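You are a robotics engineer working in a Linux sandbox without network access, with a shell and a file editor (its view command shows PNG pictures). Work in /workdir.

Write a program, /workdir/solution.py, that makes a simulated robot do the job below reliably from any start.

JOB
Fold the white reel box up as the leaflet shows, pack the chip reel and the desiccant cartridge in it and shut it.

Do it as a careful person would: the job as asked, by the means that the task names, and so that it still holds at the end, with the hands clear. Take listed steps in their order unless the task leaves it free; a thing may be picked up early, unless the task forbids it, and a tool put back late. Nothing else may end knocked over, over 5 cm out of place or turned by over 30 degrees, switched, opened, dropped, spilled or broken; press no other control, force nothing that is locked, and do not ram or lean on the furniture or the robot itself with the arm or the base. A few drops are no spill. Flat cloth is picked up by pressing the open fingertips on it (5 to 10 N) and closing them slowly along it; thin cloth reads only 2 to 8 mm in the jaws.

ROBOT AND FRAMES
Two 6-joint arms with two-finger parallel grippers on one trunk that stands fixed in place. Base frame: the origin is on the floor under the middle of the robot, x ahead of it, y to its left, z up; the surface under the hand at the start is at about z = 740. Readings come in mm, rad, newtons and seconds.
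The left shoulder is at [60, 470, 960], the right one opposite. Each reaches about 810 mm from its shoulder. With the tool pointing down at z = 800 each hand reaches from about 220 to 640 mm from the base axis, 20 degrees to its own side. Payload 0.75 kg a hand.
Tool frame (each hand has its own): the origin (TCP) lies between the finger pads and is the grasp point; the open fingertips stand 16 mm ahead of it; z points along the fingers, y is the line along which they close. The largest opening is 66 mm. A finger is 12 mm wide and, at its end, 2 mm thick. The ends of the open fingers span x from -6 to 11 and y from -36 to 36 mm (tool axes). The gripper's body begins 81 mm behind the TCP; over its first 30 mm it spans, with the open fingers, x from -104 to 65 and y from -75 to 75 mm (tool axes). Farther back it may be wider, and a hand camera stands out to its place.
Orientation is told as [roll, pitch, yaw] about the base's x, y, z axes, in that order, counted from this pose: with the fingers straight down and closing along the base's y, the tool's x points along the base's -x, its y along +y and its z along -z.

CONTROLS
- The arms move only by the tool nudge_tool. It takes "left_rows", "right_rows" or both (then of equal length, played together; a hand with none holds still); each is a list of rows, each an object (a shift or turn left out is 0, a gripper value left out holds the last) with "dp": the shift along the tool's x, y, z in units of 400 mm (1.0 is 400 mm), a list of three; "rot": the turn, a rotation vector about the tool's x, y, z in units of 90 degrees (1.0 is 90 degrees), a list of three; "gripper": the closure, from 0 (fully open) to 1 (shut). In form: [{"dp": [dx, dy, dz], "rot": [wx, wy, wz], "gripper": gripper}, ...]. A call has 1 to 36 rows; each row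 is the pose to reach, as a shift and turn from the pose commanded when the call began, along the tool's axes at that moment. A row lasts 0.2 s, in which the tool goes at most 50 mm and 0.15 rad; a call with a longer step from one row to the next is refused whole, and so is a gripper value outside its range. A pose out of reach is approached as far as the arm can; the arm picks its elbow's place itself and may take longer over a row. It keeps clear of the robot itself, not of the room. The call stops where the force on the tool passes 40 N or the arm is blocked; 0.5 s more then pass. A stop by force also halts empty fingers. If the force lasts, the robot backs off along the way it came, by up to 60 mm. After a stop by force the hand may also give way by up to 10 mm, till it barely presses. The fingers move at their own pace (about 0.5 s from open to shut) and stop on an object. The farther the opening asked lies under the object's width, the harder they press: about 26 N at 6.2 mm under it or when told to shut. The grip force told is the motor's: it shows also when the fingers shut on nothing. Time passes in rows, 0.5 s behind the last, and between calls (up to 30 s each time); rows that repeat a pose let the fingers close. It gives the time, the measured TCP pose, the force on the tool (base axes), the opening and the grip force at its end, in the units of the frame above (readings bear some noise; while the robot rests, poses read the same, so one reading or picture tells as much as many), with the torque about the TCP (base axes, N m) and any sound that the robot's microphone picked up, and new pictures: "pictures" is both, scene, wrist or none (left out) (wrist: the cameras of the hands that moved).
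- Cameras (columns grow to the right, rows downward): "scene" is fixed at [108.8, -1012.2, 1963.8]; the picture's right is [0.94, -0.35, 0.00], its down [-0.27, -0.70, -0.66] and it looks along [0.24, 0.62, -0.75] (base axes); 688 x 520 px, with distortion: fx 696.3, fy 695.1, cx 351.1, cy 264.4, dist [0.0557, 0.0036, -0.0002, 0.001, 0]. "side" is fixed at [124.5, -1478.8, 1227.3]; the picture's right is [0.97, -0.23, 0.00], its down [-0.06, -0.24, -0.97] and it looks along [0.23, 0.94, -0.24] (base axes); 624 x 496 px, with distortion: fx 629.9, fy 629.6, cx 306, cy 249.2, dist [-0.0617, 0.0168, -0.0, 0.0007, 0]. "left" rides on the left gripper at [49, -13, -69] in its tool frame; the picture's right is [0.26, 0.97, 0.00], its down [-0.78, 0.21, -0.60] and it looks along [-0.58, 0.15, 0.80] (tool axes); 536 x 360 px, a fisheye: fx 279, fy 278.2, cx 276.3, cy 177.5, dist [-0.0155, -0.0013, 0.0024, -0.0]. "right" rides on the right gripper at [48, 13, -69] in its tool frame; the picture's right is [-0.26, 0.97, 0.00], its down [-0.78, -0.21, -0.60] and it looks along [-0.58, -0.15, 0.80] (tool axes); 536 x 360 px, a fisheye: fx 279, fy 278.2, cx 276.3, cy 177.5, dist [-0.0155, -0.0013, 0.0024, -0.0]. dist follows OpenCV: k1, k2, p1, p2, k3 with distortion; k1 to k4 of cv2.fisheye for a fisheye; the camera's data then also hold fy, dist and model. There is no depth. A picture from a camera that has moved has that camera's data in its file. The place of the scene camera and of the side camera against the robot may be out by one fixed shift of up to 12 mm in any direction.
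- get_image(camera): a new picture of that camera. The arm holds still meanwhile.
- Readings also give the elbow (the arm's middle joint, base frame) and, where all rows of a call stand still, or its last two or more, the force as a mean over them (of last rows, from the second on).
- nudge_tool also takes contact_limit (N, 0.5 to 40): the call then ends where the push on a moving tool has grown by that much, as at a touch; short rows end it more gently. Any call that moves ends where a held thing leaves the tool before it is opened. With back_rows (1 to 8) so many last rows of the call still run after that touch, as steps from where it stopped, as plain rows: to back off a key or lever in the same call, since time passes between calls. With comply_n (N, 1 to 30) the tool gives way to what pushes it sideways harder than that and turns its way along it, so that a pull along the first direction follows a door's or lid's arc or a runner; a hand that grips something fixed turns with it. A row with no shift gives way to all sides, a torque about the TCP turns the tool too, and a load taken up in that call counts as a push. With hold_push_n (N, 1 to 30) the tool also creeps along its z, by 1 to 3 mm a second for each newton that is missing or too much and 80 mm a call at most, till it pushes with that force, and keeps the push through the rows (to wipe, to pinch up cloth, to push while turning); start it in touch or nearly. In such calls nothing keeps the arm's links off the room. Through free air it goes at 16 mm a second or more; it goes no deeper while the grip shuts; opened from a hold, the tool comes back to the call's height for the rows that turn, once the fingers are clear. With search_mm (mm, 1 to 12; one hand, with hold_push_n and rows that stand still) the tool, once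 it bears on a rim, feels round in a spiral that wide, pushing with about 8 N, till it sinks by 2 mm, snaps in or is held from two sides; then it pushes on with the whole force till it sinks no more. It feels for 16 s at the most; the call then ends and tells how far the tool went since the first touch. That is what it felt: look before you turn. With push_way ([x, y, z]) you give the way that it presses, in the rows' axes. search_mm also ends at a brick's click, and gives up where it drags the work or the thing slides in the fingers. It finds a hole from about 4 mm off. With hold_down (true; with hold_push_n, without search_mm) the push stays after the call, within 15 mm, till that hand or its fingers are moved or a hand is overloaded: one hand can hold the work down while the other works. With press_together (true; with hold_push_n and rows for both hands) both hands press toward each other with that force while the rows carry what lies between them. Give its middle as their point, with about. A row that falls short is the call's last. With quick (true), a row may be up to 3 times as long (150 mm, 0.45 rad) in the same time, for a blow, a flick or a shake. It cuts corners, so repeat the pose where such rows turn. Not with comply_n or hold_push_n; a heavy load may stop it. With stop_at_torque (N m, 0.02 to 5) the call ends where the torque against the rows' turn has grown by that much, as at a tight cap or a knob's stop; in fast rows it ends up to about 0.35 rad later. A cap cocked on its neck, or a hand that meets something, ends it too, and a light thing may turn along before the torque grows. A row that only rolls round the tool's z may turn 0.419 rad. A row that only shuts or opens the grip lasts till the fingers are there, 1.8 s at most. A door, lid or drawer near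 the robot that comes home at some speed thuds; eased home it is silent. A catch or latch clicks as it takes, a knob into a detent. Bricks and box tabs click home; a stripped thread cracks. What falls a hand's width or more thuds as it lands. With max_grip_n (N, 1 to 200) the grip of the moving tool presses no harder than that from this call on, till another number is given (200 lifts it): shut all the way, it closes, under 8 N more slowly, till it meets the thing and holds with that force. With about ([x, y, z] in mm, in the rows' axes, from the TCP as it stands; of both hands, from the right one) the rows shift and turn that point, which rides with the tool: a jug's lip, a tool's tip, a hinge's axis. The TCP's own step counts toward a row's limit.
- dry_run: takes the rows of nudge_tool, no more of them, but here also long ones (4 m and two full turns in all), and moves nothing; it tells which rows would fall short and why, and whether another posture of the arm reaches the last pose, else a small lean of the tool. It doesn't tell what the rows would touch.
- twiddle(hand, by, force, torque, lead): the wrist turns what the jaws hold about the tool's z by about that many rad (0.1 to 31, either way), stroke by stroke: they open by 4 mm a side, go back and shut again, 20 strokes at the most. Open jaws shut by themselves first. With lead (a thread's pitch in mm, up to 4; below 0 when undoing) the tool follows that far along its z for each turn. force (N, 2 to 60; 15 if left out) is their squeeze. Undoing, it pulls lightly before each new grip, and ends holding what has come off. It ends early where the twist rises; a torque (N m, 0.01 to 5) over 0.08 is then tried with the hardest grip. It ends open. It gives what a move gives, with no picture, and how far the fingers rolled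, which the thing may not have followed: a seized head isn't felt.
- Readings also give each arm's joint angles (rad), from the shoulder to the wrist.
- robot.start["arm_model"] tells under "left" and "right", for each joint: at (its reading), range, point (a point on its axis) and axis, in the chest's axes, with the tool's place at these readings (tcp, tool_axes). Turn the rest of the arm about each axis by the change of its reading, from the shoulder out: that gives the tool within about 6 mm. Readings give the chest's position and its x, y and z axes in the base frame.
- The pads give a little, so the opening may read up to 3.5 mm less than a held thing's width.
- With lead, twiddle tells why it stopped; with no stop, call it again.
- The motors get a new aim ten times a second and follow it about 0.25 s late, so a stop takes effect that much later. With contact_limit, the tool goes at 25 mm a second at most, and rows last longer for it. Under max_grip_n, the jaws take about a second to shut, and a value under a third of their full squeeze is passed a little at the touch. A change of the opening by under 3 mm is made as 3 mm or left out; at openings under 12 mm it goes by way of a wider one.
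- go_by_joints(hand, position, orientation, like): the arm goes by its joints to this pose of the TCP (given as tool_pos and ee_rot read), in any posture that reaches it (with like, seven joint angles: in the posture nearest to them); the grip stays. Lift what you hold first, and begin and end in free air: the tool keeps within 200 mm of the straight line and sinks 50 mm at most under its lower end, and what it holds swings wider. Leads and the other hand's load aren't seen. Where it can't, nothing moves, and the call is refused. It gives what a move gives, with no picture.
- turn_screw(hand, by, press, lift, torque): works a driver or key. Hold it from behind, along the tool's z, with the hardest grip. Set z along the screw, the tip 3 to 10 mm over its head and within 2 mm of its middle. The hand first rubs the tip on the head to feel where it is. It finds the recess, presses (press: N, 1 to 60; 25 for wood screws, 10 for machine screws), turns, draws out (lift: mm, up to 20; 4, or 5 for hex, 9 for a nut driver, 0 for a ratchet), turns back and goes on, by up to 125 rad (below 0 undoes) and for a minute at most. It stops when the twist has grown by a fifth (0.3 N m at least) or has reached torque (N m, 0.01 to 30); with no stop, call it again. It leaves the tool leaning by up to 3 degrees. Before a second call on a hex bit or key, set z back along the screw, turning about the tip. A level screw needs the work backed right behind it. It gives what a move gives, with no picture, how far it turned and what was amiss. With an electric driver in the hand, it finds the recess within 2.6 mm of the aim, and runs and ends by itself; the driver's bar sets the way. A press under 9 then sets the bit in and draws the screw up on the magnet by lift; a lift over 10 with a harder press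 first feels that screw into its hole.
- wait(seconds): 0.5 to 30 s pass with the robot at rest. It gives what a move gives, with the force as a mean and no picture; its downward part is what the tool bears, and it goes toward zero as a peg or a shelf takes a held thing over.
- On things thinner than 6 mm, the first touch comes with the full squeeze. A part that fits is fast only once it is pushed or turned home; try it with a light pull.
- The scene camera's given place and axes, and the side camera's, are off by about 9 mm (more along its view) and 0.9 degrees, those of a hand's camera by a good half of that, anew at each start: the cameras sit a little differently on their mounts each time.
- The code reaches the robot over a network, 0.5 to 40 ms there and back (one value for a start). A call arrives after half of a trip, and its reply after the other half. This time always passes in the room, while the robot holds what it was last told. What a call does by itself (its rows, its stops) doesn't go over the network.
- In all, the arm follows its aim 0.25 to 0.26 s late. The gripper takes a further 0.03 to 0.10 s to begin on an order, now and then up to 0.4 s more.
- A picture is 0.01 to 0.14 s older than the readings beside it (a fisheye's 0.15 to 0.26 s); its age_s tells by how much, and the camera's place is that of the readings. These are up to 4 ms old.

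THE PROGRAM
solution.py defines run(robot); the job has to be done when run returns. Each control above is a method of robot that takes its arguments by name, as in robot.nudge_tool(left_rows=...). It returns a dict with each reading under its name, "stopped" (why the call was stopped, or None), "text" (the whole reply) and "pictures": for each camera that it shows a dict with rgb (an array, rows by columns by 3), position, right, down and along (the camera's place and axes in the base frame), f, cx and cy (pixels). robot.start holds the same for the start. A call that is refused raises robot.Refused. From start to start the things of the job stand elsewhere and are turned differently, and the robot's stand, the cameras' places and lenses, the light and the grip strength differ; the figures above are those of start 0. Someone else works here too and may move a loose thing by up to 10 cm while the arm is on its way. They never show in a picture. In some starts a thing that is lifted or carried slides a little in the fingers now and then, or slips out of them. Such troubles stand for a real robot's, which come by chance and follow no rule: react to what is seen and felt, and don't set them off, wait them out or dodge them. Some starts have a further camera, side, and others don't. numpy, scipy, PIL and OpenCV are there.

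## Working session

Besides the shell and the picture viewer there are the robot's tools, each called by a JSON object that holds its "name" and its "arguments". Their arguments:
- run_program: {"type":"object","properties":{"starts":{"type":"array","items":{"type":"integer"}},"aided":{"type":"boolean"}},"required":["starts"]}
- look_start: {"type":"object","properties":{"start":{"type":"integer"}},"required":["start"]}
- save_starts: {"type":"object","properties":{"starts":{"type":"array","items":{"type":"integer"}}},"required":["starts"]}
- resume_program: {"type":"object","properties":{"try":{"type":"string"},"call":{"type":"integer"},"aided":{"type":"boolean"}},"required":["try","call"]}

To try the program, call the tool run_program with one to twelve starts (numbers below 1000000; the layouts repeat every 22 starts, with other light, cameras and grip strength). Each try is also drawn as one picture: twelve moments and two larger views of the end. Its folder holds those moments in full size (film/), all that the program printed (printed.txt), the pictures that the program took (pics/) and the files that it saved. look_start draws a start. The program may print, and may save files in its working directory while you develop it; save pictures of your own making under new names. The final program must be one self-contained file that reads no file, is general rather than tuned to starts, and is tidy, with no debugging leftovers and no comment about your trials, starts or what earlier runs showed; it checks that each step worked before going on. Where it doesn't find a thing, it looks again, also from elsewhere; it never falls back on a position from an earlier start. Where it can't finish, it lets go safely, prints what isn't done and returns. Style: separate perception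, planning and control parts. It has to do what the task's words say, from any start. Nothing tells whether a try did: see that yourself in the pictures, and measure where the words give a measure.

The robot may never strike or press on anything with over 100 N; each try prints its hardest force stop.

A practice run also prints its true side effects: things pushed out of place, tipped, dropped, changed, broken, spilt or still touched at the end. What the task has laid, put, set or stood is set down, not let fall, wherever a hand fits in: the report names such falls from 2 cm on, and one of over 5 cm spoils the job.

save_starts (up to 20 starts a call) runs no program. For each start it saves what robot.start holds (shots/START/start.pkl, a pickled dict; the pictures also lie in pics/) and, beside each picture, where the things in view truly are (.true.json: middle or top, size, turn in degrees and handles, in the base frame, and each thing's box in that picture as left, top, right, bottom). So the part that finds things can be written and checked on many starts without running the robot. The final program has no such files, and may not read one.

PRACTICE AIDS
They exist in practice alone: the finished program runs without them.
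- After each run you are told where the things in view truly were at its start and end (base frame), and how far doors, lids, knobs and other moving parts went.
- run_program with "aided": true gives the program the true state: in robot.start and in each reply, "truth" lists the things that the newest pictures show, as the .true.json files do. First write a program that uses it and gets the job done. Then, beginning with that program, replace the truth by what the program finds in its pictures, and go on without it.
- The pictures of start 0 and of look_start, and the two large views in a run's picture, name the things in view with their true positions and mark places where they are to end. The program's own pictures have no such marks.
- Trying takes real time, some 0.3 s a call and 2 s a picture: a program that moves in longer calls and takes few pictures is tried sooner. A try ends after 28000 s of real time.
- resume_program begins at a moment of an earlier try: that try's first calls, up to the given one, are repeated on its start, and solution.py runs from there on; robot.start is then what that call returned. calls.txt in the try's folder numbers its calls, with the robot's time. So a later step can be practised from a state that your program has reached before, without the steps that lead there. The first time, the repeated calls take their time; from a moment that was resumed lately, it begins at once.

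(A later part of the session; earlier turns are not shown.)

```bash
cd /workdir && cat src/f_control.py src/a_geom.py
```

```text
# ======================================================================================================
# Control: soft joints with friction, driven through nudge_tool
# ======================================================================================================

def sag_and_slack(q):
    """How far gravity and friction keep each joint from its command."""
    upper, fore = np.sin(q[1] + ELBOW_OFFSET), np.sin(q[1] + q[2])
    return (vec(0, .0035 + .017 * upper + .006 * fore, .001 + .007 * fore, 0, .001, 0),
            vec(.0022, .0075 + .0105 * max(upper, 0), .0068, .001, .0038, .0005))


class Stopped(Failure):
    """The robot ended a move early."""


class Arm:
    """What one arm was last told, and which way the friction in each of its joints stands."""

    def __init__(self, hand):
        self.hand, self.gap, self.rub, self.bias = hand, OPEN, np.zeros(6), np.zeros(6)
        self.aim = self.q = self.command = None
        self.adrift = False

    def lead(self, q, force=np.zeros(3), tip=np.zeros(3)):
        """The joint command that brings the arm to q and lets it push there."""
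        posture, (sag, slack) = Posture(self.hand, q), sag_and_slack(q)
        self.rub, self.q = np.clip(self.rub + (q - self.q) / .002, -1, 1), q
        push = posture.jacobian(posture.p + posture.R @ tip) @ force / STIFFNESS
        return np.clip(q - sag + slack * self.rub + push + self.bias, LOWEST - .08, HIGHEST)


class Rig:
    """Moves the hands to poses in the frame of the estimate, and takes pictures."""

    def __init__(self, robot, estimate):
        self.robot, self.estimate, self.reading = robot, estimate, robot.start
        self.arms, self.mounts, self.clicks = {hand: Arm(hand) for hand in HANDS}, {}, 0
        for hand in HANDS:
            self._resume(hand)

    def read_pose(self, hand):
        return vec(*self.reading[hand + '_tool_pos']), Rotation.from_euler('xyz', self.reading[hand + '_ee_rot']).as_matrix() @ HAND_DOWN

    def joints(self, hand):
        return inverse(hand, *self.read_pose(hand))[0]

    def width(self, hand):
        return self.reading[hand + '_gripper_width']

    def aim(self, hand):
        return self.arms[hand].aim

    def actual(self, hand):
        """The last aim, moved to where the hand has got to."""
        aim, (p, R) = self.aim(hand), self.estimate.kinematics(hand).pose(self.joints(hand))
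        return aim.but(point=p + R @ aim.tip, R=R)

    def _resume(self, hand):
        """Take the present pose as the commanded one, as the robot does after a stop."""
        arm = self.arms[hand]
        arm.q = arm.command = self.joints(hand)
        arm.bias, arm.adrift = np.zeros(6), True
        arm.aim = Aim(*self.estimate.kinematics(hand).pose(arm.q), np.zeros(3), arm.gap).by(arm.aim.tip if arm.aim else fingertip())

    def synchronise(self, hand, rise=0.):
        """Command a pose outright, so that later rows count from a known one."""
        arm, (p, R) = self.arms[hand], self.read_pose(hand)
        arm.q = self.joints(hand)
        arm.command = arm.lead(inverse(hand, p + rise * EZ, R)[0])
        self._command(hand)
        arm.aim = Aim(*self.estimate.kinematics(hand).pose(arm.q), np.zeros(3), arm.gap).by(arm.aim.tip)

    def _command(self, hand):
        goal = Posture(hand, self.arms[hand].command)
        angles = Rotation.from_matrix(goal.R @ HAND_DOWN).as_euler('xyz')
        self.reading = self.robot.go_by_joints(hand=hand, position=goal.p.tolist(), orientation=angles.tolist(),
                                               like=list(self.reading[hand + '_joint angles']))
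        self.arms[hand].adrift = False

    def move(self, hand, *aims, **options):
        self.move_both({hand: aims}, **options)

    def move_both(self, paths, **options):
        commands = {}
        for hand, aims in paths.items():
            arm, kinematics, rows = self.arms[hand], self.estimate.kinematics(hand), rows_between(self.aim(hand), aims)
            joints, margins = kinematics.joints(*stacked(rows)[:2])
            if margins.min() < -.06 or abs(np.diff([arm.q, *joints], axis=0)).max() > 1.2:
                raise Unreachable(f'the {hand} hand cannot reach')
            commands[hand] = list(zip(joints, rows))
        for hand, aims in paths.items():
            arm = self.arms[hand]
            commands[hand] = [(arm.lead(q, row.force, row.tip), row.gap) for q, row in commands[hand]]
            arm.aim, arm.adrift = aims[-1].but(), arm.adrift or 'hold_push_n' in options
        self._play(commands, options)

    def push(self, hand, force, way):
        """Push from where the hand has got to, with the joints ready to move along a way."""
        arm, aim = self.arms[hand], self.actual(hand)
        arm.q, arm.aim = self.estimate.kinematics(hand).joints(aim.tcp - 3 * way, aim.R)[0], aim
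        self.move(hand, aim.but(force=force))

    def relax(self, hand):
        """Stop pushing, and stay where the hand has got to."""
        self.move(hand, self.actual(hand).free().but(hold=2))

    def insist(self, hand, gain=1.):
        """Add what each joint lags behind to the commands that follow, until the hand lets up."""
        arm = self.arms[hand]
        arm.bias = arm.bias + gain * np.clip(arm.q - self.joints(hand), -.035, .035)

    def let_up(self, hand):
        self.arms[hand].bias = np.zeros(6)

    def wait(self, seconds):
        self.reading = self.robot.wait(seconds=seconds)

    def lag(self, hand):
        return self.aim(hand).point - self.actual(hand).point

    def travel(self, hand, postures, goal):
        """Follow joint angles through free air to an aim."""
        arm = self.arms[hand]
        self.let_up(hand)
        commands = [(arm.lead(q), goal.gap) for q in postures + postures[-1:] * goal.hold]
        arm.aim = goal.free()
        if commands:
            self._play({hand: commands}, {})
        if arm.adrift or np.linalg.norm(self.lag(hand)) > 8:
            with suppress(self.robot.Refused):
                self._command(hand)

    def _play(self, commands, options):
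        steps = {hand: [] for hand in commands}
        last = {hand: self.arms[hand].command for hand in commands}
        for i in range(max(len(rows) for rows in commands.values())):
            wanted = {hand: rows[min(i, len(rows) - 1)] for hand, rows in commands.items()}
            ends = [(Posture(hand, last[hand]), Posture(hand, q)) for hand, (q, _) in wanted.items()]
            parts = 1 + int(max(max(np.linalg.norm(a.p - b.p) / 46, np.linalg.norm(rotvec(a.R.T @ b.R)) / .14) for a, b in ends))
            for hand, (q, gap) in wanted.items():
                steps[hand] += [(between, gap) for between in np.linspace(last[hand], q, parts + 1)[1:]]
                last[hand] = q
        for first in range(0, len(steps[hand]), 36):
            rows = {hand + '_rows': self._rows(self.arms[hand], part[first:first + 36]) for hand, part in steps.items()}
            self.reading = self.robot.nudge_tool(**rows, **options)
            self.clicks += self.reading['text'].count('click')
            stop, short = self.reading['stopped'], 'out of reach' in self.reading['text']
            if stop and 'held thing' in stop:
                row = re.search(r'row (\d+)', stop)
                return self._play_on(steps, first + (int(row[1]) if row else 36), options)
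            if stop or short:
                for hand in HANDS:
                    self._resume(hand)
                raise Stopped(stop or 'a pose was out of reach')

    def _play_on(self, steps, done, options):
        """The robot also stops where card merely slides out from between the fingers: play the remaining rows."""
        rest = {hand: rows[min(done, len(rows)) - 1:] for hand, rows in steps.items()}
        for hand in sorted(HANDS, key=steps.__contains__):
            if hand in steps:
                self.arms[hand].command, self.arms[hand].gap = steps[hand][max(len(steps[hand]) - len(rest[hand]) - 1, 0)]
            try:
                self._command(hand)
            except self.robot.Refused:
                self.arms[hand].command, self.arms[hand].adrift = self.joints(hand), True
        self._play(rest, options)

    @staticmethod
    def _rows(arm, steps):
        origin, rows = Posture(arm.hand, arm.command), []
        for q, gap in steps:
            posture = Posture(arm.hand, q)
            rows.append({'dp': ((posture.p - origin.p) @ origin.R / 400).tolist(),
                         'rot': (rotvec(origin.R.T @ posture.R) / (np.pi / 2)).tolist()})
            if abs(gap - arm.gap) >= 3 or gap != arm.gap and gap in (0, OPEN):
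                rows[-1]['gripper'], arm.gap = float(np.clip(1 - gap / OPEN, 0, 1)), gap
            arm.command = q
        return rows

    def balls(self, hand):
        return arm_balls(self.estimate.kinematics(hand), self.joints(hand), self.aim(hand).gap)

    def shot(self, source):
        """A new picture, once the arms have come to rest."""
        self.wait(.5)
        camera = Camera(self.robot.get_image(camera=source)['pictures'][source])
        if source not in HANDS:
            shot = Shot(source, camera)
            for hand in HANDS:
                shot.tones.hide(self.estimate.camera(shot)[0], *self.balls(hand))
            return shot
        p, R = self.read_pose(source)
        mount, share = self.mounts.get(source, (None, 0))
        if share < .93 and self.width(source) > OPEN - 1:
            fitted = fit_mount(camera.moved(R.T, -R.T @ p), self.width(source))
            mount, share = self.mounts[source] = fitted if fitted[1] >= share else (mount, share)
        camera.p, camera.R = mount.p, mount.R
        return Shot(source, camera, self.joints(source))


"""Fold the reel box, pack the chip reel and the desiccant cartridge, and shut it.

Lengths are in mm and forces in N; angles are in rad, except hinge angles and hand attitudes (degrees).
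The box frame has its origin on the table under the middle of the base, u across the box and v toward the lid.
"""
import copy
import re
from contextlib import suppress
from dataclasses import dataclass, field, replace
from functools import cache, partial
from itertools import islice, product

import cv2
import numpy as np
from scipy.spatial.transform import Rotation

# ======================================================================================================
# Geometry
# ======================================================================================================

TABLE = 740.
EX, EY, EZ = np.eye(3)
HAND_DOWN = np.diag([-1., 1., -1.])


class Failure(Exception):
    """A step could not be done."""


class Unreachable(Failure):
    """A pose is out of reach or too near to something."""


def vec(*values):
    return np.array(values, float)


def unit(v):
    v = np.asarray(v, float)
    return v / (np.linalg.norm(v, axis=-1, keepdims=True) + 1e-12)


def rot(v):
    return cv2.Rodrigues(np.asarray(v, float))[0]


def rotvec(R):
    return Rotation.from_matrix(R).as_rotvec()


def turn(axis, degrees):
    return rot(np.asarray(axis, float) * np.radians(degrees))


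def polar(radius, degrees):
    return radius * np.cos(np.radians(degrees)), radius * np.sin(np.radians(degrees))


def wrap(angle):
    return (angle + np.pi) % (2 * np.pi) - np.pi


def twist(axis, point):
    """Angular and linear velocity of a unit turn about an axis through a point."""
    return np.r_[axis, np.cross(point, axis)]


def slide(axis):
    return np.r_[0., 0., 0., axis]


def hand_axes(along, closing):
    """Tool axes with the fingers pointing along one direction and closing as nearly as may be along another."""
    z = unit(along)
    y = unit(closing - z * (z @ closing))
    return np.stack([np.cross(y, z), y, z], 1)


def inside(outline, points):
    a = np.asarray(outline, float)
    b = np.roll(a, -1, 0)
    x, y = points[..., 0, None], points[..., 1, None]
    crossing = a[:, 0] + (y - a[:, 1]) * (b[:, 0] - a[:, 0]) / (b[:, 1] - a[:, 1] + 1e-9)
    return (((a[:, 1] > y) != (b[:, 1] > y)) & (x < crossing)).sum(-1) % 2 == 1


# ======================================================================================================
# Models: the arms
# ======================================================================================================

HANDS = ('left', 'right')
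SHOULDER = {'left': vec(60, 470, 960), 'right': vec(60, -470, 960)}
UPPER_ARM, FOREARM, WRIST, ELBOW_OFFSET = 305.94, 300., 199.75, 0.1974
STIFFNESS = vec(95, 265, 227, 35, 37, 20) * 1000
LOWEST, HIGHEST = vec(-3, -1.5, .42, -3.04, .2, -3.04), vec(3, 1.21, 2.9, 3.04, 2.18, 3.04)
OPEN = 66.
TIP_X, TIP_Z, TIP_HALF_WIDTH = 3.5, 16., 5.2


def other(hand):
    return HANDS[hand == 'left']


def fingertip(finger=0, gap=OPEN, corner=0):
    """The end of a finger (-1 or 1 along the tool's y; 0 for shut jaws) in tool axes."""
    return vec(TIP_X + corner * TIP_HALF_WIDTH, finger * gap / 2, TIP_Z)


def _about(i, j, angle):
    R = np.zeros(np.shape(angle) + (3, 3))
    R[..., i, i] = R[..., j, j] = np.cos(angle)
    R[..., j, i], R[..., i, j], R[..., 3 - i - j, 3 - i - j] = np.sin(angle), -np.sin(angle), 1
    return R


about_y, about_z = partial(_about, 2, 0), partial(_about, 0, 1)


class Posture:
    """Forward kinematics of one or many sets of joints: waist, shoulder, elbow, forearm roll, wrist pitch and roll."""

    def __init__(self, hand, q):
        q = np.moveaxis(q, -1, 0)
        self.waist = about_z(q[0])
        self.forearm = self.waist @ about_y(q[1] + q[2])
        self.rolled = self.forearm @ about_z(q[3])
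        self.R = self.rolled @ about_y(q[4]) @ about_z(q[5])
        self.shoulder = SHOULDER[hand]
        self.elbow = self.shoulder + UPPER_ARM * (self.waist @ about_y(q[1] + ELBOW_OFFSET))[..., 2]
        self.wrist = self.elbow + FOREARM * self.forearm[..., 2]
        self.p = self.wrist + WRIST * self.R[..., 2]

    def joint_lines(self):
        """The axis of each joint, and a point on it."""
        axes = EZ, self.waist[..., 1], self.waist[..., 1], self.forearm[..., 2], self.rolled[..., 1], self.R[..., 2]
        origins = self.shoulder, self.shoulder, self.elbow, self.wrist, self.wrist, self.wrist
        return [np.stack(np.broadcast_arrays(*part), -2) for part in (axes, origins)]

    def jacobian(self, point):
        """Velocity of a point of the hand for each joint."""
        axes, origins = self.joint_lines()
        return np.cross(axes, point[..., None, :] - origins)

    def digging(self, point, way):
        """How much harder a point presses on the table for each newton of friction as it slides along a way."""
        J = self.jacobian(point)
        yielding = np.einsum('...j,...ji->...i', J[..., 2] / STIFFNESS, J)
        return (yielding * way).sum(-1) / yielding[..., 2]


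def joint_margin(q):
    return np.minimum(q - LOWEST, HIGHEST - q).min(-1)


def inverse(hand, p, R):
    """Joint angles for poses of the TCP, and their margin to the limits (negative: out of reach)."""
    x, y, z = np.moveaxis(p - WRIST * R[..., 2] - SHOULDER[hand], -1, 0)
    cosine = (x * x + y * y + z * z - UPPER_ARM ** 2 - FOREARM ** 2) / (2 * UPPER_ARM * FOREARM)
    waist, bend = np.arctan2(y, x), np.arccos(np.clip(cosine, -1, 1))
    upper = np.arctan2(np.hypot(x, y), z) - np.arctan2(FOREARM * np.sin(bend), UPPER_ARM + FOREARM * np.cos(bend))
    M = np.swapaxes(about_z(waist) @ about_y(upper + bend), -1, -2) @ R
    q = np.stack([waist, upper - ELBOW_OFFSET, bend + ELBOW_OFFSET, np.arctan2(M[..., 1, 2], M[..., 0, 2]),
                  np.arccos(np.clip(M[..., 2, 2], -1, 1)), np.arctan2(M[..., 2, 1], -M[..., 2, 0])], -1)
    return q, joint_margin(q) - 3 * np.maximum(cosine - 1, 0)


class Kinematics:
    """An arm with its errors: six joint offsets, a shift of its foot and two tilts of it."""
    USUAL = vec(0, 0, 0, 0, 0, 0, 0, 0, 4.5, 0, 0)
    SPREAD = vec(.015, .02, .02, .035, .025, .035, 3, 3, 3, .005, .005)

    def __init__(self, hand, errors):
        self.hand, self.offsets = hand, errors[:6]
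        self.tilt = rot([errors[9], errors[10], 0])
        self.shift = SHOULDER[hand] - self.tilt @ SHOULDER[hand] + errors[6:9]

    def pose(self, q):
        posture = Posture(self.hand, q + self.offsets)
        return posture.p @ self.tilt.T + self.shift, self.tilt @ posture.R

    def joints(self, p, R):
        q, margin = inverse(self.hand, (p - self.shift) @ self.tilt, self.tilt.T @ R)
        return q - self.offsets, np.where(margin < -.2, margin, joint_margin(q - self.offsets))

    def twists(self, q):
        """How each error moves the hand."""
        posture = Posture(self.hand, q + self.offsets)
        return np.array([twist(a, o) for a, o in zip(*posture.joint_lines())]
                        + [slide(a) for a in np.eye(3)] + [twist(a, posture.shoulder) for a in (EX, EY)])


# ======================================================================================================
# Models: the box
# ======================================================================================================

CARD = 3.
INNER_FACE, FRONT_EDGE = 103.6, 221.
SIDE_U, EAR_V, WALL_V, WALL, LID_V, FLAP_V, WING_U = 106.5, 108.2, 111.6, 51.6, 162.5, 375.6, 102.


def _mirror(outline):
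    return [(-u, v) for u, v in outline][::-1]


def _symmetric(half):
    return half + _mirror(half)


_SIDE = [(SIDE_U, -EAR_V), (158.1, -EAR_V), (158.1, EAR_V), (SIDE_U, EAR_V)]
_BACK_EAR = [(109.5, EAR_V), (156.3, EAR_V), (156.3, 147.5), (146.3, 166.5), (109.5, 166.5)]
_FRONT_EAR = [(109.5, -169.5), (146.3, -169.5), (156.3, -150.5), (156.3, -EAR_V), (109.5, -EAR_V)]
_WING = [(WING_U, 167), (113, 171.5), (124, 181.5), (136, 197), (145.5, 215), (145.5, 352), (WING_U, 369)]
_INNER = [(43, -221), (45, -224), (73, -224), (75, -221), (102, -221), (104, -169.2)]

# name: parent, a point on the crease, direction away from the crease, outline; all on the flat blank
PANELS = {
    'base': (None, None, None, _symmetric([(SIDE_U, -WALL_V), (SIDE_U, WALL_V)])),
    'side+': ('base', (SIDE_U, 0), (1, 0), _SIDE),
    'side-': ('base', (-SIDE_U, 0), (-1, 0), _mirror(_SIDE)),
    'back ear+': ('side+', (0, EAR_V), (0, 1), _BACK_EAR),
    'back ear-': ('side-', (0, EAR_V), (0, 1), _mirror(_BACK_EAR)),
    'front ear+': ('side+', (0, -EAR_V), (0, -1), _FRONT_EAR),
    'front ear-': ('side-', (0, -EAR_V), (0, -1), _mirror(_FRONT_EAR)),
    'front': ('base', (0, -WALL_V), (0, -1), _symmetric([(108, -162.7), (108, -WALL_V)])),
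    'top': ('front', (0, -162.7), (0, -1), _symmetric([(104.3, -169.2), (104.3, -162.7)])),
    'inner': ('top', (0, -169.2), (0, -1), _symmetric(_INNER)),
    'back': ('base', (0, WALL_V), (0, 1), _symmetric([(108, WALL_V), (108, LID_V)])),
    'lid': ('back', (0, LID_V), (0, 1), _symmetric([(WING_U, LID_V), (WING_U, FLAP_V)])),
    'wing+': ('lid', (WING_U, 0), (1, 0), _WING),
    'wing-': ('lid', (-WING_U, 0), (-1, 0), _mirror(_WING)),
    'flap': ('lid', (0, FLAP_V), (0, 1), _symmetric([(99, FLAP_V), (86, 418.5)])),
}
NAMES = list(PANELS)
HINGES = NAMES[1:]


def _lineage(name):
    return [name] + _lineage(PANELS[name][0]) if name else []


CARRIES = np.array([[hinge in _lineage(name) for hinge in HINGES] for name in NAMES])


def sided(name, sign):
    return name + ('+' if sign > 0 else '-')


class Box:
    """The box at one place, with its hinges at given angles."""

    def __init__(self, x, y, yaw, angles=None):
        self.origin, self.yaw, self.R = vec(x, y, TABLE), yaw, about_z(yaw)
        self.angles = {name: 0. for name in HINGES} | (angles or {})
        self.frames, self.hinges = {'base': (self.R, self.origin)}, {}
        for name in HINGES:
            parent, point, out, _ = PANELS[name]
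            R, t = self.frames[parent]
            axis, centre = vec(out[1], -out[0], 0), vec(*point, CARD / 2)
            folded = R @ turn(axis, self.angles[name])
            self.frames[name] = (folded, t + (R - folded) @ centre)
            self.hinges[name] = (R @ axis, t + R @ centre)

    def folded(self, angles):
        return Box(*self.origin[:2], self.yaw, self.angles | angles)

    def placed(self, x, y, yaw):
        return Box(x, y, yaw, self.angles)

    @property
    def site(self):
        return vec(*self.origin[:2], self.yaw)

    def at(self, u, v, z=0., panel='base'):
        R, t = self.frames[panel]
        return t + R @ vec(u, v, z)

    def way(self, u, v, z=0.):
        return self.R @ vec(u, v, z)

    def local(self, points):
        return (points - self.origin) @ self.R

    def place(self, points, panels):
        """Where points of the flat blank are now."""
        R, t = (np.array([self.frames[name][i] for name in NAMES])[panels] for i in (0, 1))
        return np.einsum('nij,nj->ni', R, points) + t


# ======================================================================================================
# Models: the things to pack
# ======================================================================================================

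REEL_RADIUS, REEL_WIDTH, REEL_HEIGHT, BITE = 89., 18., 835., 24.
CARTRIDGE = vec(56, 36, 17) / 2


def ring(radius, first=0, last=330, count=12):
    return [polar(radius, degrees) for degrees in np.linspace(first, last, count)]


def placed(points, sites):
    """Points of a thing's own frame at one or many sites (x, y, yaw)."""
    return points @ np.swapaxes(about_z(sites[..., 2]), -1, -2) + (sites * vec(1, 1, 0))[..., None, :]


@dataclass
class Shape:
    """How a thing looks: its colour, points on it, points around it, and points whose hull is its outline."""
    tone: str
    core: list
    halo: list
    corners: list = None

    def raised(self, height):
        return Shape(self.tone, *(np.array(points) + height * EZ for points in (self.core, self.halo, self.corners)))


def _on_leaflet(up, across):
    return 96 * up, 210 * across, 872 + 132 * up


SHAPES = {
    'reel': Shape('reel', [(x, 0, REEL_HEIGHT + z) for x, z in ring(76, -30, 210, 9) + ring(30, 0, 270, 4)],
                  [(x, 0, REEL_HEIGHT + z) for x, z in ring(115, -15, 195, 8)],
                  [(x, y, REEL_HEIGHT + z) for x, z in ring(REEL_RADIUS, 0, 354, 60) for y in (-REEL_WIDTH / 2, REEL_WIDTH / 2)]),
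    'lying reel': Shape('reel', [(x, y, TABLE + REEL_WIDTH) for x, y in ring(80) + ring(20, 0, 270, 4)], [(x, y, TABLE + 9) for x, y in ring(115)],
                        [(x, y, TABLE + z) for x, y in ring(REEL_RADIUS, 0, 354, 60) for z in (0, REEL_WIDTH)]),
    'cartridge': Shape('card', [(x, y, TABLE + 13) for x, y in ring(12, 0, 288, 5)], [(x, y, TABLE + 8) for x, y in ring(48)],
                       [CARTRIDGE * corner + (TABLE + CARTRIDGE[2]) * EZ for corner in product((-1, 1), repeat=3)]),
    'leaflet': Shape('card', [_on_leaflet(*at) for at in product((-.85, -.3, .3, .85), (-.88, -.3, .3, .88))],
                     [_on_leaflet(*at) for at in [*product((-.8, 0, .8), (-1.14, 1.14)), *product((1.16,), (-.7, 0, .7))]]
                     + [(-120, y, TABLE) for y in (-170, -60, 60, 170)], [_on_leaflet(*at) for at in product((-1, 1), repeat=2)]),
}
```

```bash
cd /workdir && cat src/b_vision.py
```

```text
# ======================================================================================================
# Perception: cameras and pictures
# ======================================================================================================

class Camera:
    """A picture with the lens and the place of its camera."""

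    def __init__(self, picture):
        u, _, vt = np.linalg.svd(np.array([picture['right'], picture['down'], picture['along']], float))
        self.p, self.R = vec(*picture['position']), u @ vt
        self.f, self.c = vec(picture['f'], picture.get('fy', picture['f'])), vec(picture['cx'], picture['cy'])
        self.dist, self.fisheye = vec(*picture.get('dist', [0] * 5)), picture.get('model') == 'fisheye'
        self.rgb = picture['rgb']

    def moved(self, R, shift):
        camera = copy.copy(self)
        camera.p, camera.R = R @ self.p + shift, self.R @ R.T
        return camera

    def nudged(self, change, pivot):
        """The camera shifted by change[:3] and turned by change[3:] about a point."""
        R = rot(change[3:])
        return self.moved(R, pivot - R @ pivot + change[:3])

    def project(self, points):
        q = (points - self.p) @ self.R.T
        if self.fisheye:
            r = np.hypot(q[..., 0], q[..., 1]) + 1e-9
            theta = np.arctan2(r, q[..., 2])
            return q[..., :2] * (theta * np.polyval([*self.dist[3::-1], 1], theta ** 2) / r)[..., None] * self.f + self.c
        m = q[..., :2] / np.maximum(q[..., 2:], 1e-3)
        return self._distort(m) * self.f + self.c

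    def _distort(self, m):
        k1, k2, p1, p2, k3 = self.dist
        x, y = m[..., 0], m[..., 1]
        r2 = np.minimum(x * x + y * y, 2.)
        gain = 1 + r2 * (k1 + r2 * (k2 + r2 * k3))
        return np.stack([x * gain + 2 * p1 * x * y + p2 * (r2 + 2 * x * x),
                         y * gain + p1 * (r2 + 2 * y * y) + 2 * p2 * x * y], -1)

    def sees(self, points, border=6):
        uv = self.project(points)
        size = vec(*self.rgb.shape[1::-1])
        return (uv > border).all(-1) & (uv < size - 1 - border).all(-1) & ((points - self.p) @ self.R[2] > 20)

    def read(self, image, points):
        """The values of a map of this picture at points of the room; 0 for those out of view."""
        uv = self.project(points)
        return sample(image, uv) * ((uv > 0) & (uv < vec(*image.shape[::-1]) - 1)).all(-1)

    def gradient(self, points):
        """Pixels per mm along each base axis, shaped (points, 2, 3)."""
        uv = self.project(points)
        return np.stack([self.project(points + .05 * axis) - uv for axis in np.eye(3)], -1) / .05


def sample(image, uv):
    """Bilinear lookup of an image at any array of pixel positions."""
    flat = uv.reshape(-1, 2).astype(np.float32)
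    grid = np.vstack([flat, np.zeros((1000 - len(flat) % 1000, 2), np.float32)]).reshape(-1, 1000, 2)
    values = cv2.remap(image, grid, None, cv2.INTER_LINEAR, borderMode=cv2.BORDER_REPLICATE)
    return values.reshape(-1, *image.shape[2:])[:len(flat)].reshape(*uv.shape[:-1], *image.shape[2:])


def blur(image, sigma):
    return cv2.GaussianBlur(image.astype(np.float32), (0, 0), sigma)


def peaks(response, positions):
    """Position (finer than the steps) and height of the greatest value in each row."""
    i = np.arange(len(response))
    j = np.clip(response.argmax(1), 1, response.shape[1] - 2)
    before, best, after = response[i, j - 1], response[i, j], response[i, j + 1]
    shift = np.clip(.5 * (before - after) / np.minimum(before - 2 * best + after, -1e-6), -1, 1)
    return positions[j] + shift * (positions[1] - positions[0]), best


def image_normals(camera, points, tangents, outwards):
    """Pixel positions of points on an edge, and the edge's unit normals there, pointing outward."""
    uv = camera.project(points)
    along = camera.project(points + tangents) - uv
    normals = unit(np.c_[along[:, 1], -along[:, 0]])
    return uv, normals * np.sign(((camera.project(points + outwards) - uv) * normals).sum(1))[:, None]


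def finger_outline(gap):
    """Points, tangents and outward directions of the fingers' outline as the hand's camera sees it."""
    near, far = fingertip(corner=1), fingertip(corner=-1)
    back, pad = vec(16.67, 17.62, -24), vec(-11.44, 2.4, -14)
    middle = (near + far + back + pad) / 4
    rows = [(a + (b - a) * t + vec(0, gap / 2, 0), unit(b - a), unit(a + (b - a) * t - middle))
            for a, b, steps in ((far, near, np.linspace(.2, .8, 6)), (near, back, np.linspace(.06, 1, 10)),
                                (far, pad, np.linspace(.08, 1, 10))) for t in steps]
    rows = np.array(rows)
    return np.concatenate([rows, rows * vec(1, -1, 1)]).transpose(1, 0, 2)


def fit_mount(camera, gap):
    """Correct a hand camera (given in tool axes) by the fingers' outline; also gives the share that fits."""
    brightness = blur(camera.rgb.max(2), .6)
    points, tangents, outwards = finger_outline(gap)
    spread, change = vec(4, 4, 4, .006, .006, .006), np.zeros(6)
    for reach in (28, 14, 8, 4, 3):
        uv, normals = image_normals(camera.nudged(change, camera.p), points, tangents, outwards)
        steps = np.arange(-reach - 1, reach + 1.1, .5)
        profile = sample(brightness, uv[:, None] + normals[:, None] * steps[:, None])
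        rise = (profile[:, 4:] - profile[:, :-4]) * (profile[:, :-4] < (70 if reach > 8 else 255))
        offsets, strength = peaks(rise, steps[2:-2])
        found = uv + normals * offsets[:, None]

        def misses(c):
            return ((found - camera.nudged(c, camera.p).project(points)) * normals).sum(1)

        for _ in range(3):
            miss = misses(change)
            weight = 2 * (strength > 18) / (1 + (miss / max(reach / 3, 1)) ** 2)
            J = np.stack([(miss - misses(change + e)) / e.sum() for e in np.diag(spread / 100)], 1)
            change = change + np.linalg.solve(J.T @ (J * weight[:, None]) + np.diag(spread ** -2),
                                              J.T @ (weight * miss) - change / spread ** 2)
    return camera.nudged(change, camera.p), np.mean((abs(misses(change)) < 1) & (strength > 18))


class Tones:
    """What the pixels of a picture look like. In the maps card, mat and reel, 1 is yes, -1 no, and 0 too dark to tell."""

    def __init__(self, rgb):
        rgb = blur(rgb, .7)
        least, most = rgb.min(2), rgb.max(2)
        gloom, bright = .07 * np.percentile(least, 97), np.percentile(most, 90)
        self.pale, self.blue = np.log(least + gloom), np.log(rgb[..., 2] + gloom)
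        over_red, over_green = (np.log((rgb[..., 2] + 4) / (rgb[..., i] + 4)) for i in (0, 1))
        bluish, deep_blue = np.clip((over_red - .11) / .12, -1, 1), np.clip((over_green - .21) / .06, -1, 1)
        self.warm = -over_red
        dark = (most < .3 * bright) & (over_red < .03)
        self.robot = cv2.dilate(cv2.morphologyEx(dark.astype(np.uint8), cv2.MORPH_OPEN, np.ones((7, 7))),
                                np.ones((7, 7))).astype(np.float32)
        lit = np.clip(np.where(bluish > 0, (most - 25) / 15, (most / bright - .28) / .12), 0, 1).astype(np.float32)
        self.card = lit * np.minimum(-bluish, np.clip((over_green + .38) / .06, -1, 1))
        self.mat, self.reel = lit * np.minimum(bluish, -deep_blue), lit * np.minimum(bluish, deep_blue)

    def hide(self, camera, centres, radii):
        """Blank out what lies behind some balls."""
        depths = (centres - camera.p) @ camera.R[2]
        for at, radius in zip(camera.project(centres).astype(int), radii * camera.f[0] / depths):
            for image, value in ((self.robot, 1), (self.card, 0), (self.mat, 0), (self.reel, 0)):
                cv2.circle(image, at.tolist(), max(int(radius), 0), value, -1)


# ======================================================================================================
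# Perception: the edges of the box
# ======================================================================================================

CUT, BEND, SCORE, RIM = range(4)


def _edge_table():
    """Rows of u, v, outward normal, panel and kind: cut edges, bends at creases, and dark lines on the card."""
    rows = []

    def add(a, b, name, kind, spacing):
        a, b = vec(*a), vec(*b)
        length = np.linalg.norm(b - a)
        if length < 6:
            return
        count, normal = int(length / spacing), vec(b[1] - a[1], a[0] - b[0]) / length
        kin = [PANELS[k][3] for k in NAMES if name == PANELS[k][0] or k == PANELS[name][0]]
        for point in a + np.outer((np.arange(count) + .5) / count, b - a):
            joined = kind == CUT and any(inside(outline, point + .5 * normal) for outline in kin)
            rows.append((*point, *normal, NAMES.index(name), BEND if joined else kind))

    for name, (_, _, _, outline) in PANELS.items():
        for a, b in zip(outline, outline[1:] + outline[:1]):
            add(a, b, name, CUT, 5)
    scores = [((-100, WALL_V), (100, WALL_V), 'base'), ((-34, -WALL_V), (34, -WALL_V), 'base'),
              ((-96, LID_V), (96, LID_V), 'back'), ((-94, FLAP_V), (94, FLAP_V), 'lid')]
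    for s in (1, -1):
        scores += [((s * SIDE_U, -100), (s * SIDE_U, 100), 'base'), ((s * 44, -105.7), (s * 74, -105.7), 'base'),
                   ((s * WING_U, 176), (s * WING_U, 362), 'lid')]
    for a, b, name in scores:
        add(a, b, name, SCORE, 6)
    return np.array(rows)


EDGE_TABLE = _edge_table()


def card_in_the_way(box, eye, points, own):
    """For each line of sight: whether another panel lies before the point, and whether one lies on it at all."""
    before, anywhere = np.zeros(len(points), bool), np.zeros(len(points), bool)
    for k, name in enumerate(NAMES):
        R, t = box.frames[name]
        start = (eye - t) @ R
        sight = (points - t) @ R - start
        share = (CARD * (start[2] > CARD / 2) - start[2]) / np.where(abs(sight[:, 2]) < 1e-6, 1e-6, sight[:, 2])
        hit = (share > 0) & (own != k) & inside(PANELS[name][3], start[:2] + sight[:, :2] * share[:, None])
        anywhere |= hit
        before |= hit & ((1 - share) * np.linalg.norm(sight, axis=1) > 2)
    return before, anywhere


class Edges:
    """The edge points of some panels that a camera can see. A cut edge that faces it shows as a dark rim."""

    def __init__(self, box, camera, panels=np.ones(len(NAMES), bool)):
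        table = EDGE_TABLE[panels[EDGE_TABLE[:, 4].astype(int)]]
        panel, kind = table[:, 4].astype(int), table[:, 5].astype(int)
        flat, normal = np.c_[table[:, :2], np.full(len(table), CARD / 2)], np.c_[table[:, 2:4], np.zeros(len(table))]
        points = box.place(flat, panel)
        outwards, faces = (box.place(flat + way, panel) - points for way in (normal, EZ))
        tangents, sight = np.cross(faces, outwards), camera.p - points
        scale = camera.f[0] / np.linalg.norm(sight, axis=1)
        rim, face = unit(np.c_[(sight * outwards).sum(1), (sight * faces).sum(1)]).T
        across = np.sign(face + 1e-9)[:, None] * (face[:, None] * outwards - rim[:, None] * faces)
        kind = np.where((kind == CUT) & (rim > .6) & (CARD * scale * rim > 1) & (points[:, 2] > TABLE + 12), RIM, kind)
        points = points + faces * (np.sign(face) * (kind != RIM) * CARD / 2)[:, None]
        hidden = card_in_the_way(box, camera.p, points, panel)[0]
        backed = card_in_the_way(box, camera.p, points + across * (2 + 2 / scale)[:, None], panel)[1]
        by_bend = np.zeros(len(table), bool)
        for name, (axis, centre) in box.hinges.items():
            squares = ((points - centre) ** 2).sum(1) - ((points - centre) @ axis) ** 2
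            by_bend |= (squares < 81) & (abs(box.angles[name]) > 12)
            hidden |= (squares < 9) & (kind == BEND) & (panels[NAMES.index(name)] != panels[NAMES.index(PANELS[name][0])])
        usable = np.select([kind == SCORE, kind == RIM], [~by_bend & (scale * face > .45), True],
                           (abs(face) > .12) & (~backed | (kind == CUT) & (CARD * scale * rim > .8)))
        keep = usable & ~hidden & camera.sees(points)
        self.panel, self.kind, self.backed, self.points, self.tangents = (part[keep] for part in (panel, kind, backed, points, tangents))
        self.uv, self.normals = image_normals(camera, self.points, self.tangents, across[keep])
        self.gradient = np.einsum('ni,nij->nj', self.normals, camera.gradient(self.points))
        self.scale = np.linalg.norm(self.gradient, axis=1)
        self.width = self.scale * np.choose(kind, [CARD * rim.clip(0), CARD / 2 * rim.clip(0), 3 * face, CARD / 2 * rim])[keep]

    def measure(self, tones, reach):
        """Offsets in pixels to the edges in the picture, how distinct each is, and whether the robot hides it."""
        steps = np.arange(-reach, reach + .1, .5)
        line = self.uv[:, None] + self.normals[:, None] * steps[:, None]
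        along = (self.normals @ [[0, 1], [-1, 0]] * self.scale[:, None])[:, None]

        def tone(image, *offsets):
            return np.mean([sample(image, line + (self.normals * np.reshape(offset, (-1, 1)))[:, None] + along * t)
                            for offset in offsets for t in (-2.2, 0, 2.2)], 0)

        width, kind = self.width, self.kind[:, None]
        middle, left, right = tone(tones.blue, -.4 * width, .4 * width), tone(tones.blue, -width - 1.3), tone(tones.blue, width + 1.3)
        darker, bluer = tone(tones.pale, -1) - tone(tones.pale, 1), tone(tones.warm, width - .7) - tone(tones.warm, width + 1.3)
        before_other = (tone(tones.card, -2) > -.3) & (tone(tones.warm, width + 3) > 0)
        outline = np.maximum(bluer - .1, .7 * np.hypot(darker, bluer.clip(max=0)) * before_other) * ~self.backed[:, None]
        response = np.where(kind == SCORE, 5 * ((left + right) / 2 - middle) * (abs(left - right) < .1) * (reach <= 7),
                            np.maximum(np.where(kind == RIM, np.minimum(left, right) - middle, darker), outline))
        response[sample(tones.robot, line) > .1] = 0
        offsets, strength = peaks(response, steps)
        covered = sample(tones.robot, self.uv) > .1
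        return offsets, strength * ~covered, covered


# ======================================================================================================
# Perception: one estimate of the arms' errors, the scene camera's error, and the state of the box
# ======================================================================================================

@dataclass
class Shot:
    """A picture; from a hand it has its camera in tool axes, and the joint readings."""
    source: str
    camera: Camera
    q: np.ndarray = None

    def __post_init__(self):
        self.tones = Tones(self.camera.rgb)


@dataclass
class Fit:
    """How well the model of the box lies on a picture."""
    matched: np.ndarray

    def share(self):
        return self.count() / (len(self.matched) + 2)

    def count(self):
        return int(self.matched.sum())


class Estimate:
    """A Kalman filter whose measurements are the edges of the box in pictures.
    Outcomes are sets of angles with their spreads, the likeliest first, among which the next picture decides."""
    ARM = {'left': slice(0, 11), 'right': slice(11, 22)}
    SCENE, PLACE, ANGLES, JITTER = slice(22, 28), slice(28, 31), slice(31, 45), slice(45, 51)
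    JITTER_SPREAD = vec(.6, .6, .8, .003, .003, .003)

    def __init__(self):
        self.x, self.outcomes = np.r_[Kinematics.USUAL, Kinematics.USUAL, np.zeros(29)], ()
        self.P = np.diag(np.r_[Kinematics.SPREAD, Kinematics.SPREAD, 8, 8, 8, .012, .012, .012, 12, 12, .03,
                               np.full(len(HINGES), .1), self.JITTER_SPREAD] ** 2)

    def kinematics(self, hand, x=None):
        return Kinematics(hand, (self.x if x is None else x)[self.ARM[hand]])

    def box(self, x=None):
        x = self.x if x is None else x
        return Box(*x[self.PLACE], dict(zip(HINGES, x[self.ANGLES])))

    def shapes(self, box):
        """The shapes that a box may have until the next picture."""
        return [box.folded({name: angle for name, (angle, _) in outcome.items()}) for outcome in self.outcomes] or [box]

    def _reset(self, index, value, spread):
        self.P[index, :] = self.P[:, index] = 0
        self.x[index], self.P[index, index] = value, spread ** 2

    def expect_place(self, x, y, yaw, spread, yaw_spread):
        for i, value, s in zip(range(51)[self.PLACE], (x, y, yaw), (spread, spread, yaw_spread)):
            self._reset(i, value, s)

    def loosen_place(self, spread, yaw_spread):
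        self.P[self.PLACE, self.PLACE] += np.diag(vec(spread, spread, yaw_spread) ** 2)

    def expect_angle(self, name, value, spread):
        self._reset(self.ANGLES.start + HINGES.index(name), value, spread)

    def expect(self, angles):
        for name, (value, spread) in angles.items():
            self.expect_angle(name, value, spread)

    def loosen_angle(self, name, spread):
        i = self.ANGLES.start + HINGES.index(name)
        self.P[i, i] += spread ** 2

    def angle_spread(self, name):
        i = self.ANGLES.start + HINGES.index(name)
        return np.sqrt(self.P[i, i])

    def in_doubt(self, name):
        return self.angle_spread(name) > 3.2

    def camera(self, shot, x=None):
        """The camera of a shot in the base frame, and the twists by which the state moves it."""
        x = self.x if x is None else x
        twists = np.zeros((51, 6))
        if shot.q is None:
            part, camera, pivot = self.SCENE, shot.camera, shot.camera.p
        else:
            arm = self.kinematics(shot.source, x)
            pivot, R = arm.pose(shot.q)
            part, camera = self.JITTER, shot.camera.moved(R, pivot)
            twists[self.ARM[shot.source]] = arm.twists(shot.q)
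        twists[part] = [slide(a) for a in np.eye(3)] + [twist(a, pivot) for a in np.eye(3)]
        return camera.nudged(x[part], pivot), twists

    def _sensitivity(self, box, twists, points, panel, gradient):
        """Change of some pixel coordinates of points on the box with each entry of the state."""
        twists = -twists
        twists[self.PLACE] = slide(EX), slide(EY), twist(EZ, box.origin)
        twists[self.ANGLES] = [np.radians(twist(*box.hinges[name])) for name in HINGES]
        J = np.c_[np.cross(points, gradient), gradient] @ twists.T
        J[:, self.ANGLES] *= CARRIES[panel]
        return J

    def _search(self, shot, panels):
        """The likely state that puts the outline of some panels best on the border between card and mat."""
        box, (camera, twists) = self.box(), self.camera(shot)
        edges = Edges(box, camera, panels)
        chosen = np.flatnonzero((edges.kind < SCORE) & ~edges.backed)[::2]
        if len(chosen) < 10:
            return self.x, 0.
        points, uv, normals = edges.points[chosen], edges.uv[chosen], edges.normals[chosen]
        gradient = camera.gradient(points)
        J = np.stack([self._sensitivity(box, twists, points, edges.panel[chosen], gradient[:, i]) for i in (0, 1)], 1)
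        root = np.linalg.cholesky(self.P + 1e-12 * np.eye(51))
        _, gains, modes = np.linalg.svd(J.reshape(-1, 51) @ root, full_matrices=False)
        doubt = gains[0] / np.sqrt(len(chosen))
        if doubt < 2.5:
            return self.x, doubt
        modes = root @ modes[:8].T
        motion, rng = J @ modes, np.random.default_rng(0)
        mean, spread = np.zeros(8), 1.3 * np.eye(8)
        for width in np.geomspace(max(doubt / 3, 2), 1.5, 5):
            trials = mean + rng.standard_normal((1500, 8)) @ spread
            moved = uv + np.einsum('nik,tk->tni', motion, trials)
            card, step = blur(shot.tones.card, width), normals * 1.5 * width
            merit = (sample(card, moved - step) - sample(card, moved + step)).sum(1) - (trials ** 2).sum(1)
            best = trials[np.argsort(-merit)[:40]]
            mean, spread = best[:10].mean(0), 1.2 * np.linalg.cholesky(np.cov(best.T) + 1e-5 * np.eye(8)).T
        return self.x + modes @ mean, doubt

    def _scan(self, shot, x, name):
        """The angle of a hinge, if the picture tells it beyond doubt."""
        box, camera, spread = self.box(x), self.camera(shot, x)[0], self.angle_spread(name)
        changes = np.arange(-3 * spread - 3, 3 * spread + 3, 1.5)
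        merit = -(changes / spread) ** 2 / 3
        for i, change in enumerate(changes):
            edges = Edges(box.folded({name: box.angles[name] + change}), camera, CARRIES[:, HINGES.index(name)])
            _, strength, covered = edges.measure(shot.tones, 1.5)
            merit[i] += (np.clip(strength / .25, 0, 1) - .35) @ (~covered * np.where(edges.panel == NAMES.index(name), 1, .6))
        best = changes[np.argmax(merit)]
        rivals = merit[abs(changes - best) > 9]
        return box.angles[name] + best if merit.max() > max(rivals.max(initial=0), 0) + 2 else None

    def _refine(self, shot, x, panels, reaches):
        prior = np.linalg.inv(self.P)
        for reach in reaches:
            box, (camera, twists) = self.box(x), self.camera(shot, x)
            edges = Edges(box, camera, panels)
            offsets, strength, covered = edges.measure(shot.tones, reach)
            J = self._sensitivity(box, twists, edges.points, edges.panel, edges.gradient)
            found, softness = strength > .13, edges.scale * vec(.4, 1.5, .7, .5)[edges.kind]
            trust = found / (1.5 + 4 * softness ** 2)
            tolerance = max(reach / 5, .7) + softness
            step = np.zeros(51)
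            for _ in range(6):
                weight = trust / (1 + ((offsets - J @ step) / tolerance) ** 2) ** 2
                information = J.T @ (J * weight[:, None]) + prior
                step = np.linalg.solve(information, J.T @ (weight * offsets) - prior @ (x - self.x))
            x = x + step
        matched = found & (abs(offsets - J @ step) < 1.2 + softness)
        counted = ~covered & (edges.kind != SCORE)
        return x, np.linalg.inv(information), Fit(matched[counted])

    def fit(self, shot):
        """The state and covariance that a shot gives, and how well they fit it. Panels whose angles are
        in doubt count only after a scan has found them."""
        self.x[self.JITTER] = self.P[self.JITTER, :] = self.P[:, self.JITTER] = 0
        self.P[self.JITTER, self.JITTER] = np.diag(self.JITTER_SPREAD ** 2)
        loose = np.array([self.in_doubt(name) for name in HINGES])
        x, doubt = self._search(shot, ~CARRIES[:, loose].any(1))
        x = self._refine(shot, x, ~CARRIES[:, loose].any(1), (12, 8, 6, 4) if doubt > 2.5 and shot.q is not None else (6, 4))[0]
        for i in np.flatnonzero(loose):
            angle = self._scan(shot, x, HINGES[i]) if (CARRIES[i + 1] & loose).sum() == 1 else None
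            if angle is not None:
                x[self.ANGLES.start + i], loose[i] = angle, False
        return self._refine(shot, x, ~CARRIES[:, loose].any(1), (3, 3))

    def _fit_outcome(self, shot, outcome):
        """A box far from its expected place has been moved, which says nothing about the arms' errors."""
        trial = copy.deepcopy(self)
        trial.expect(outcome)
        x, P, fit = trial.fit(shot)
        if ((x - trial.x) ** 2 < 5 * np.diag(trial.P))[self.PLACE].all():
            return x, P, fit
        trial.expect_place(*x[self.PLACE], 8, .03)
        return trial.fit(shot)

    def update(self, shot, share=.55, count=18):
        """Take a shot in if the model fits it."""
        x, P, fit = max((self._fit_outcome(shot, outcome) for outcome in self.outcomes or [{}]), key=lambda found: (found[2].matched - .6).sum())
        if fit.share() < share or fit.count() < count:
            return None
        self.x, self.P, self.outcomes = x, (P + P.T) / 2, ()
        return fit
```

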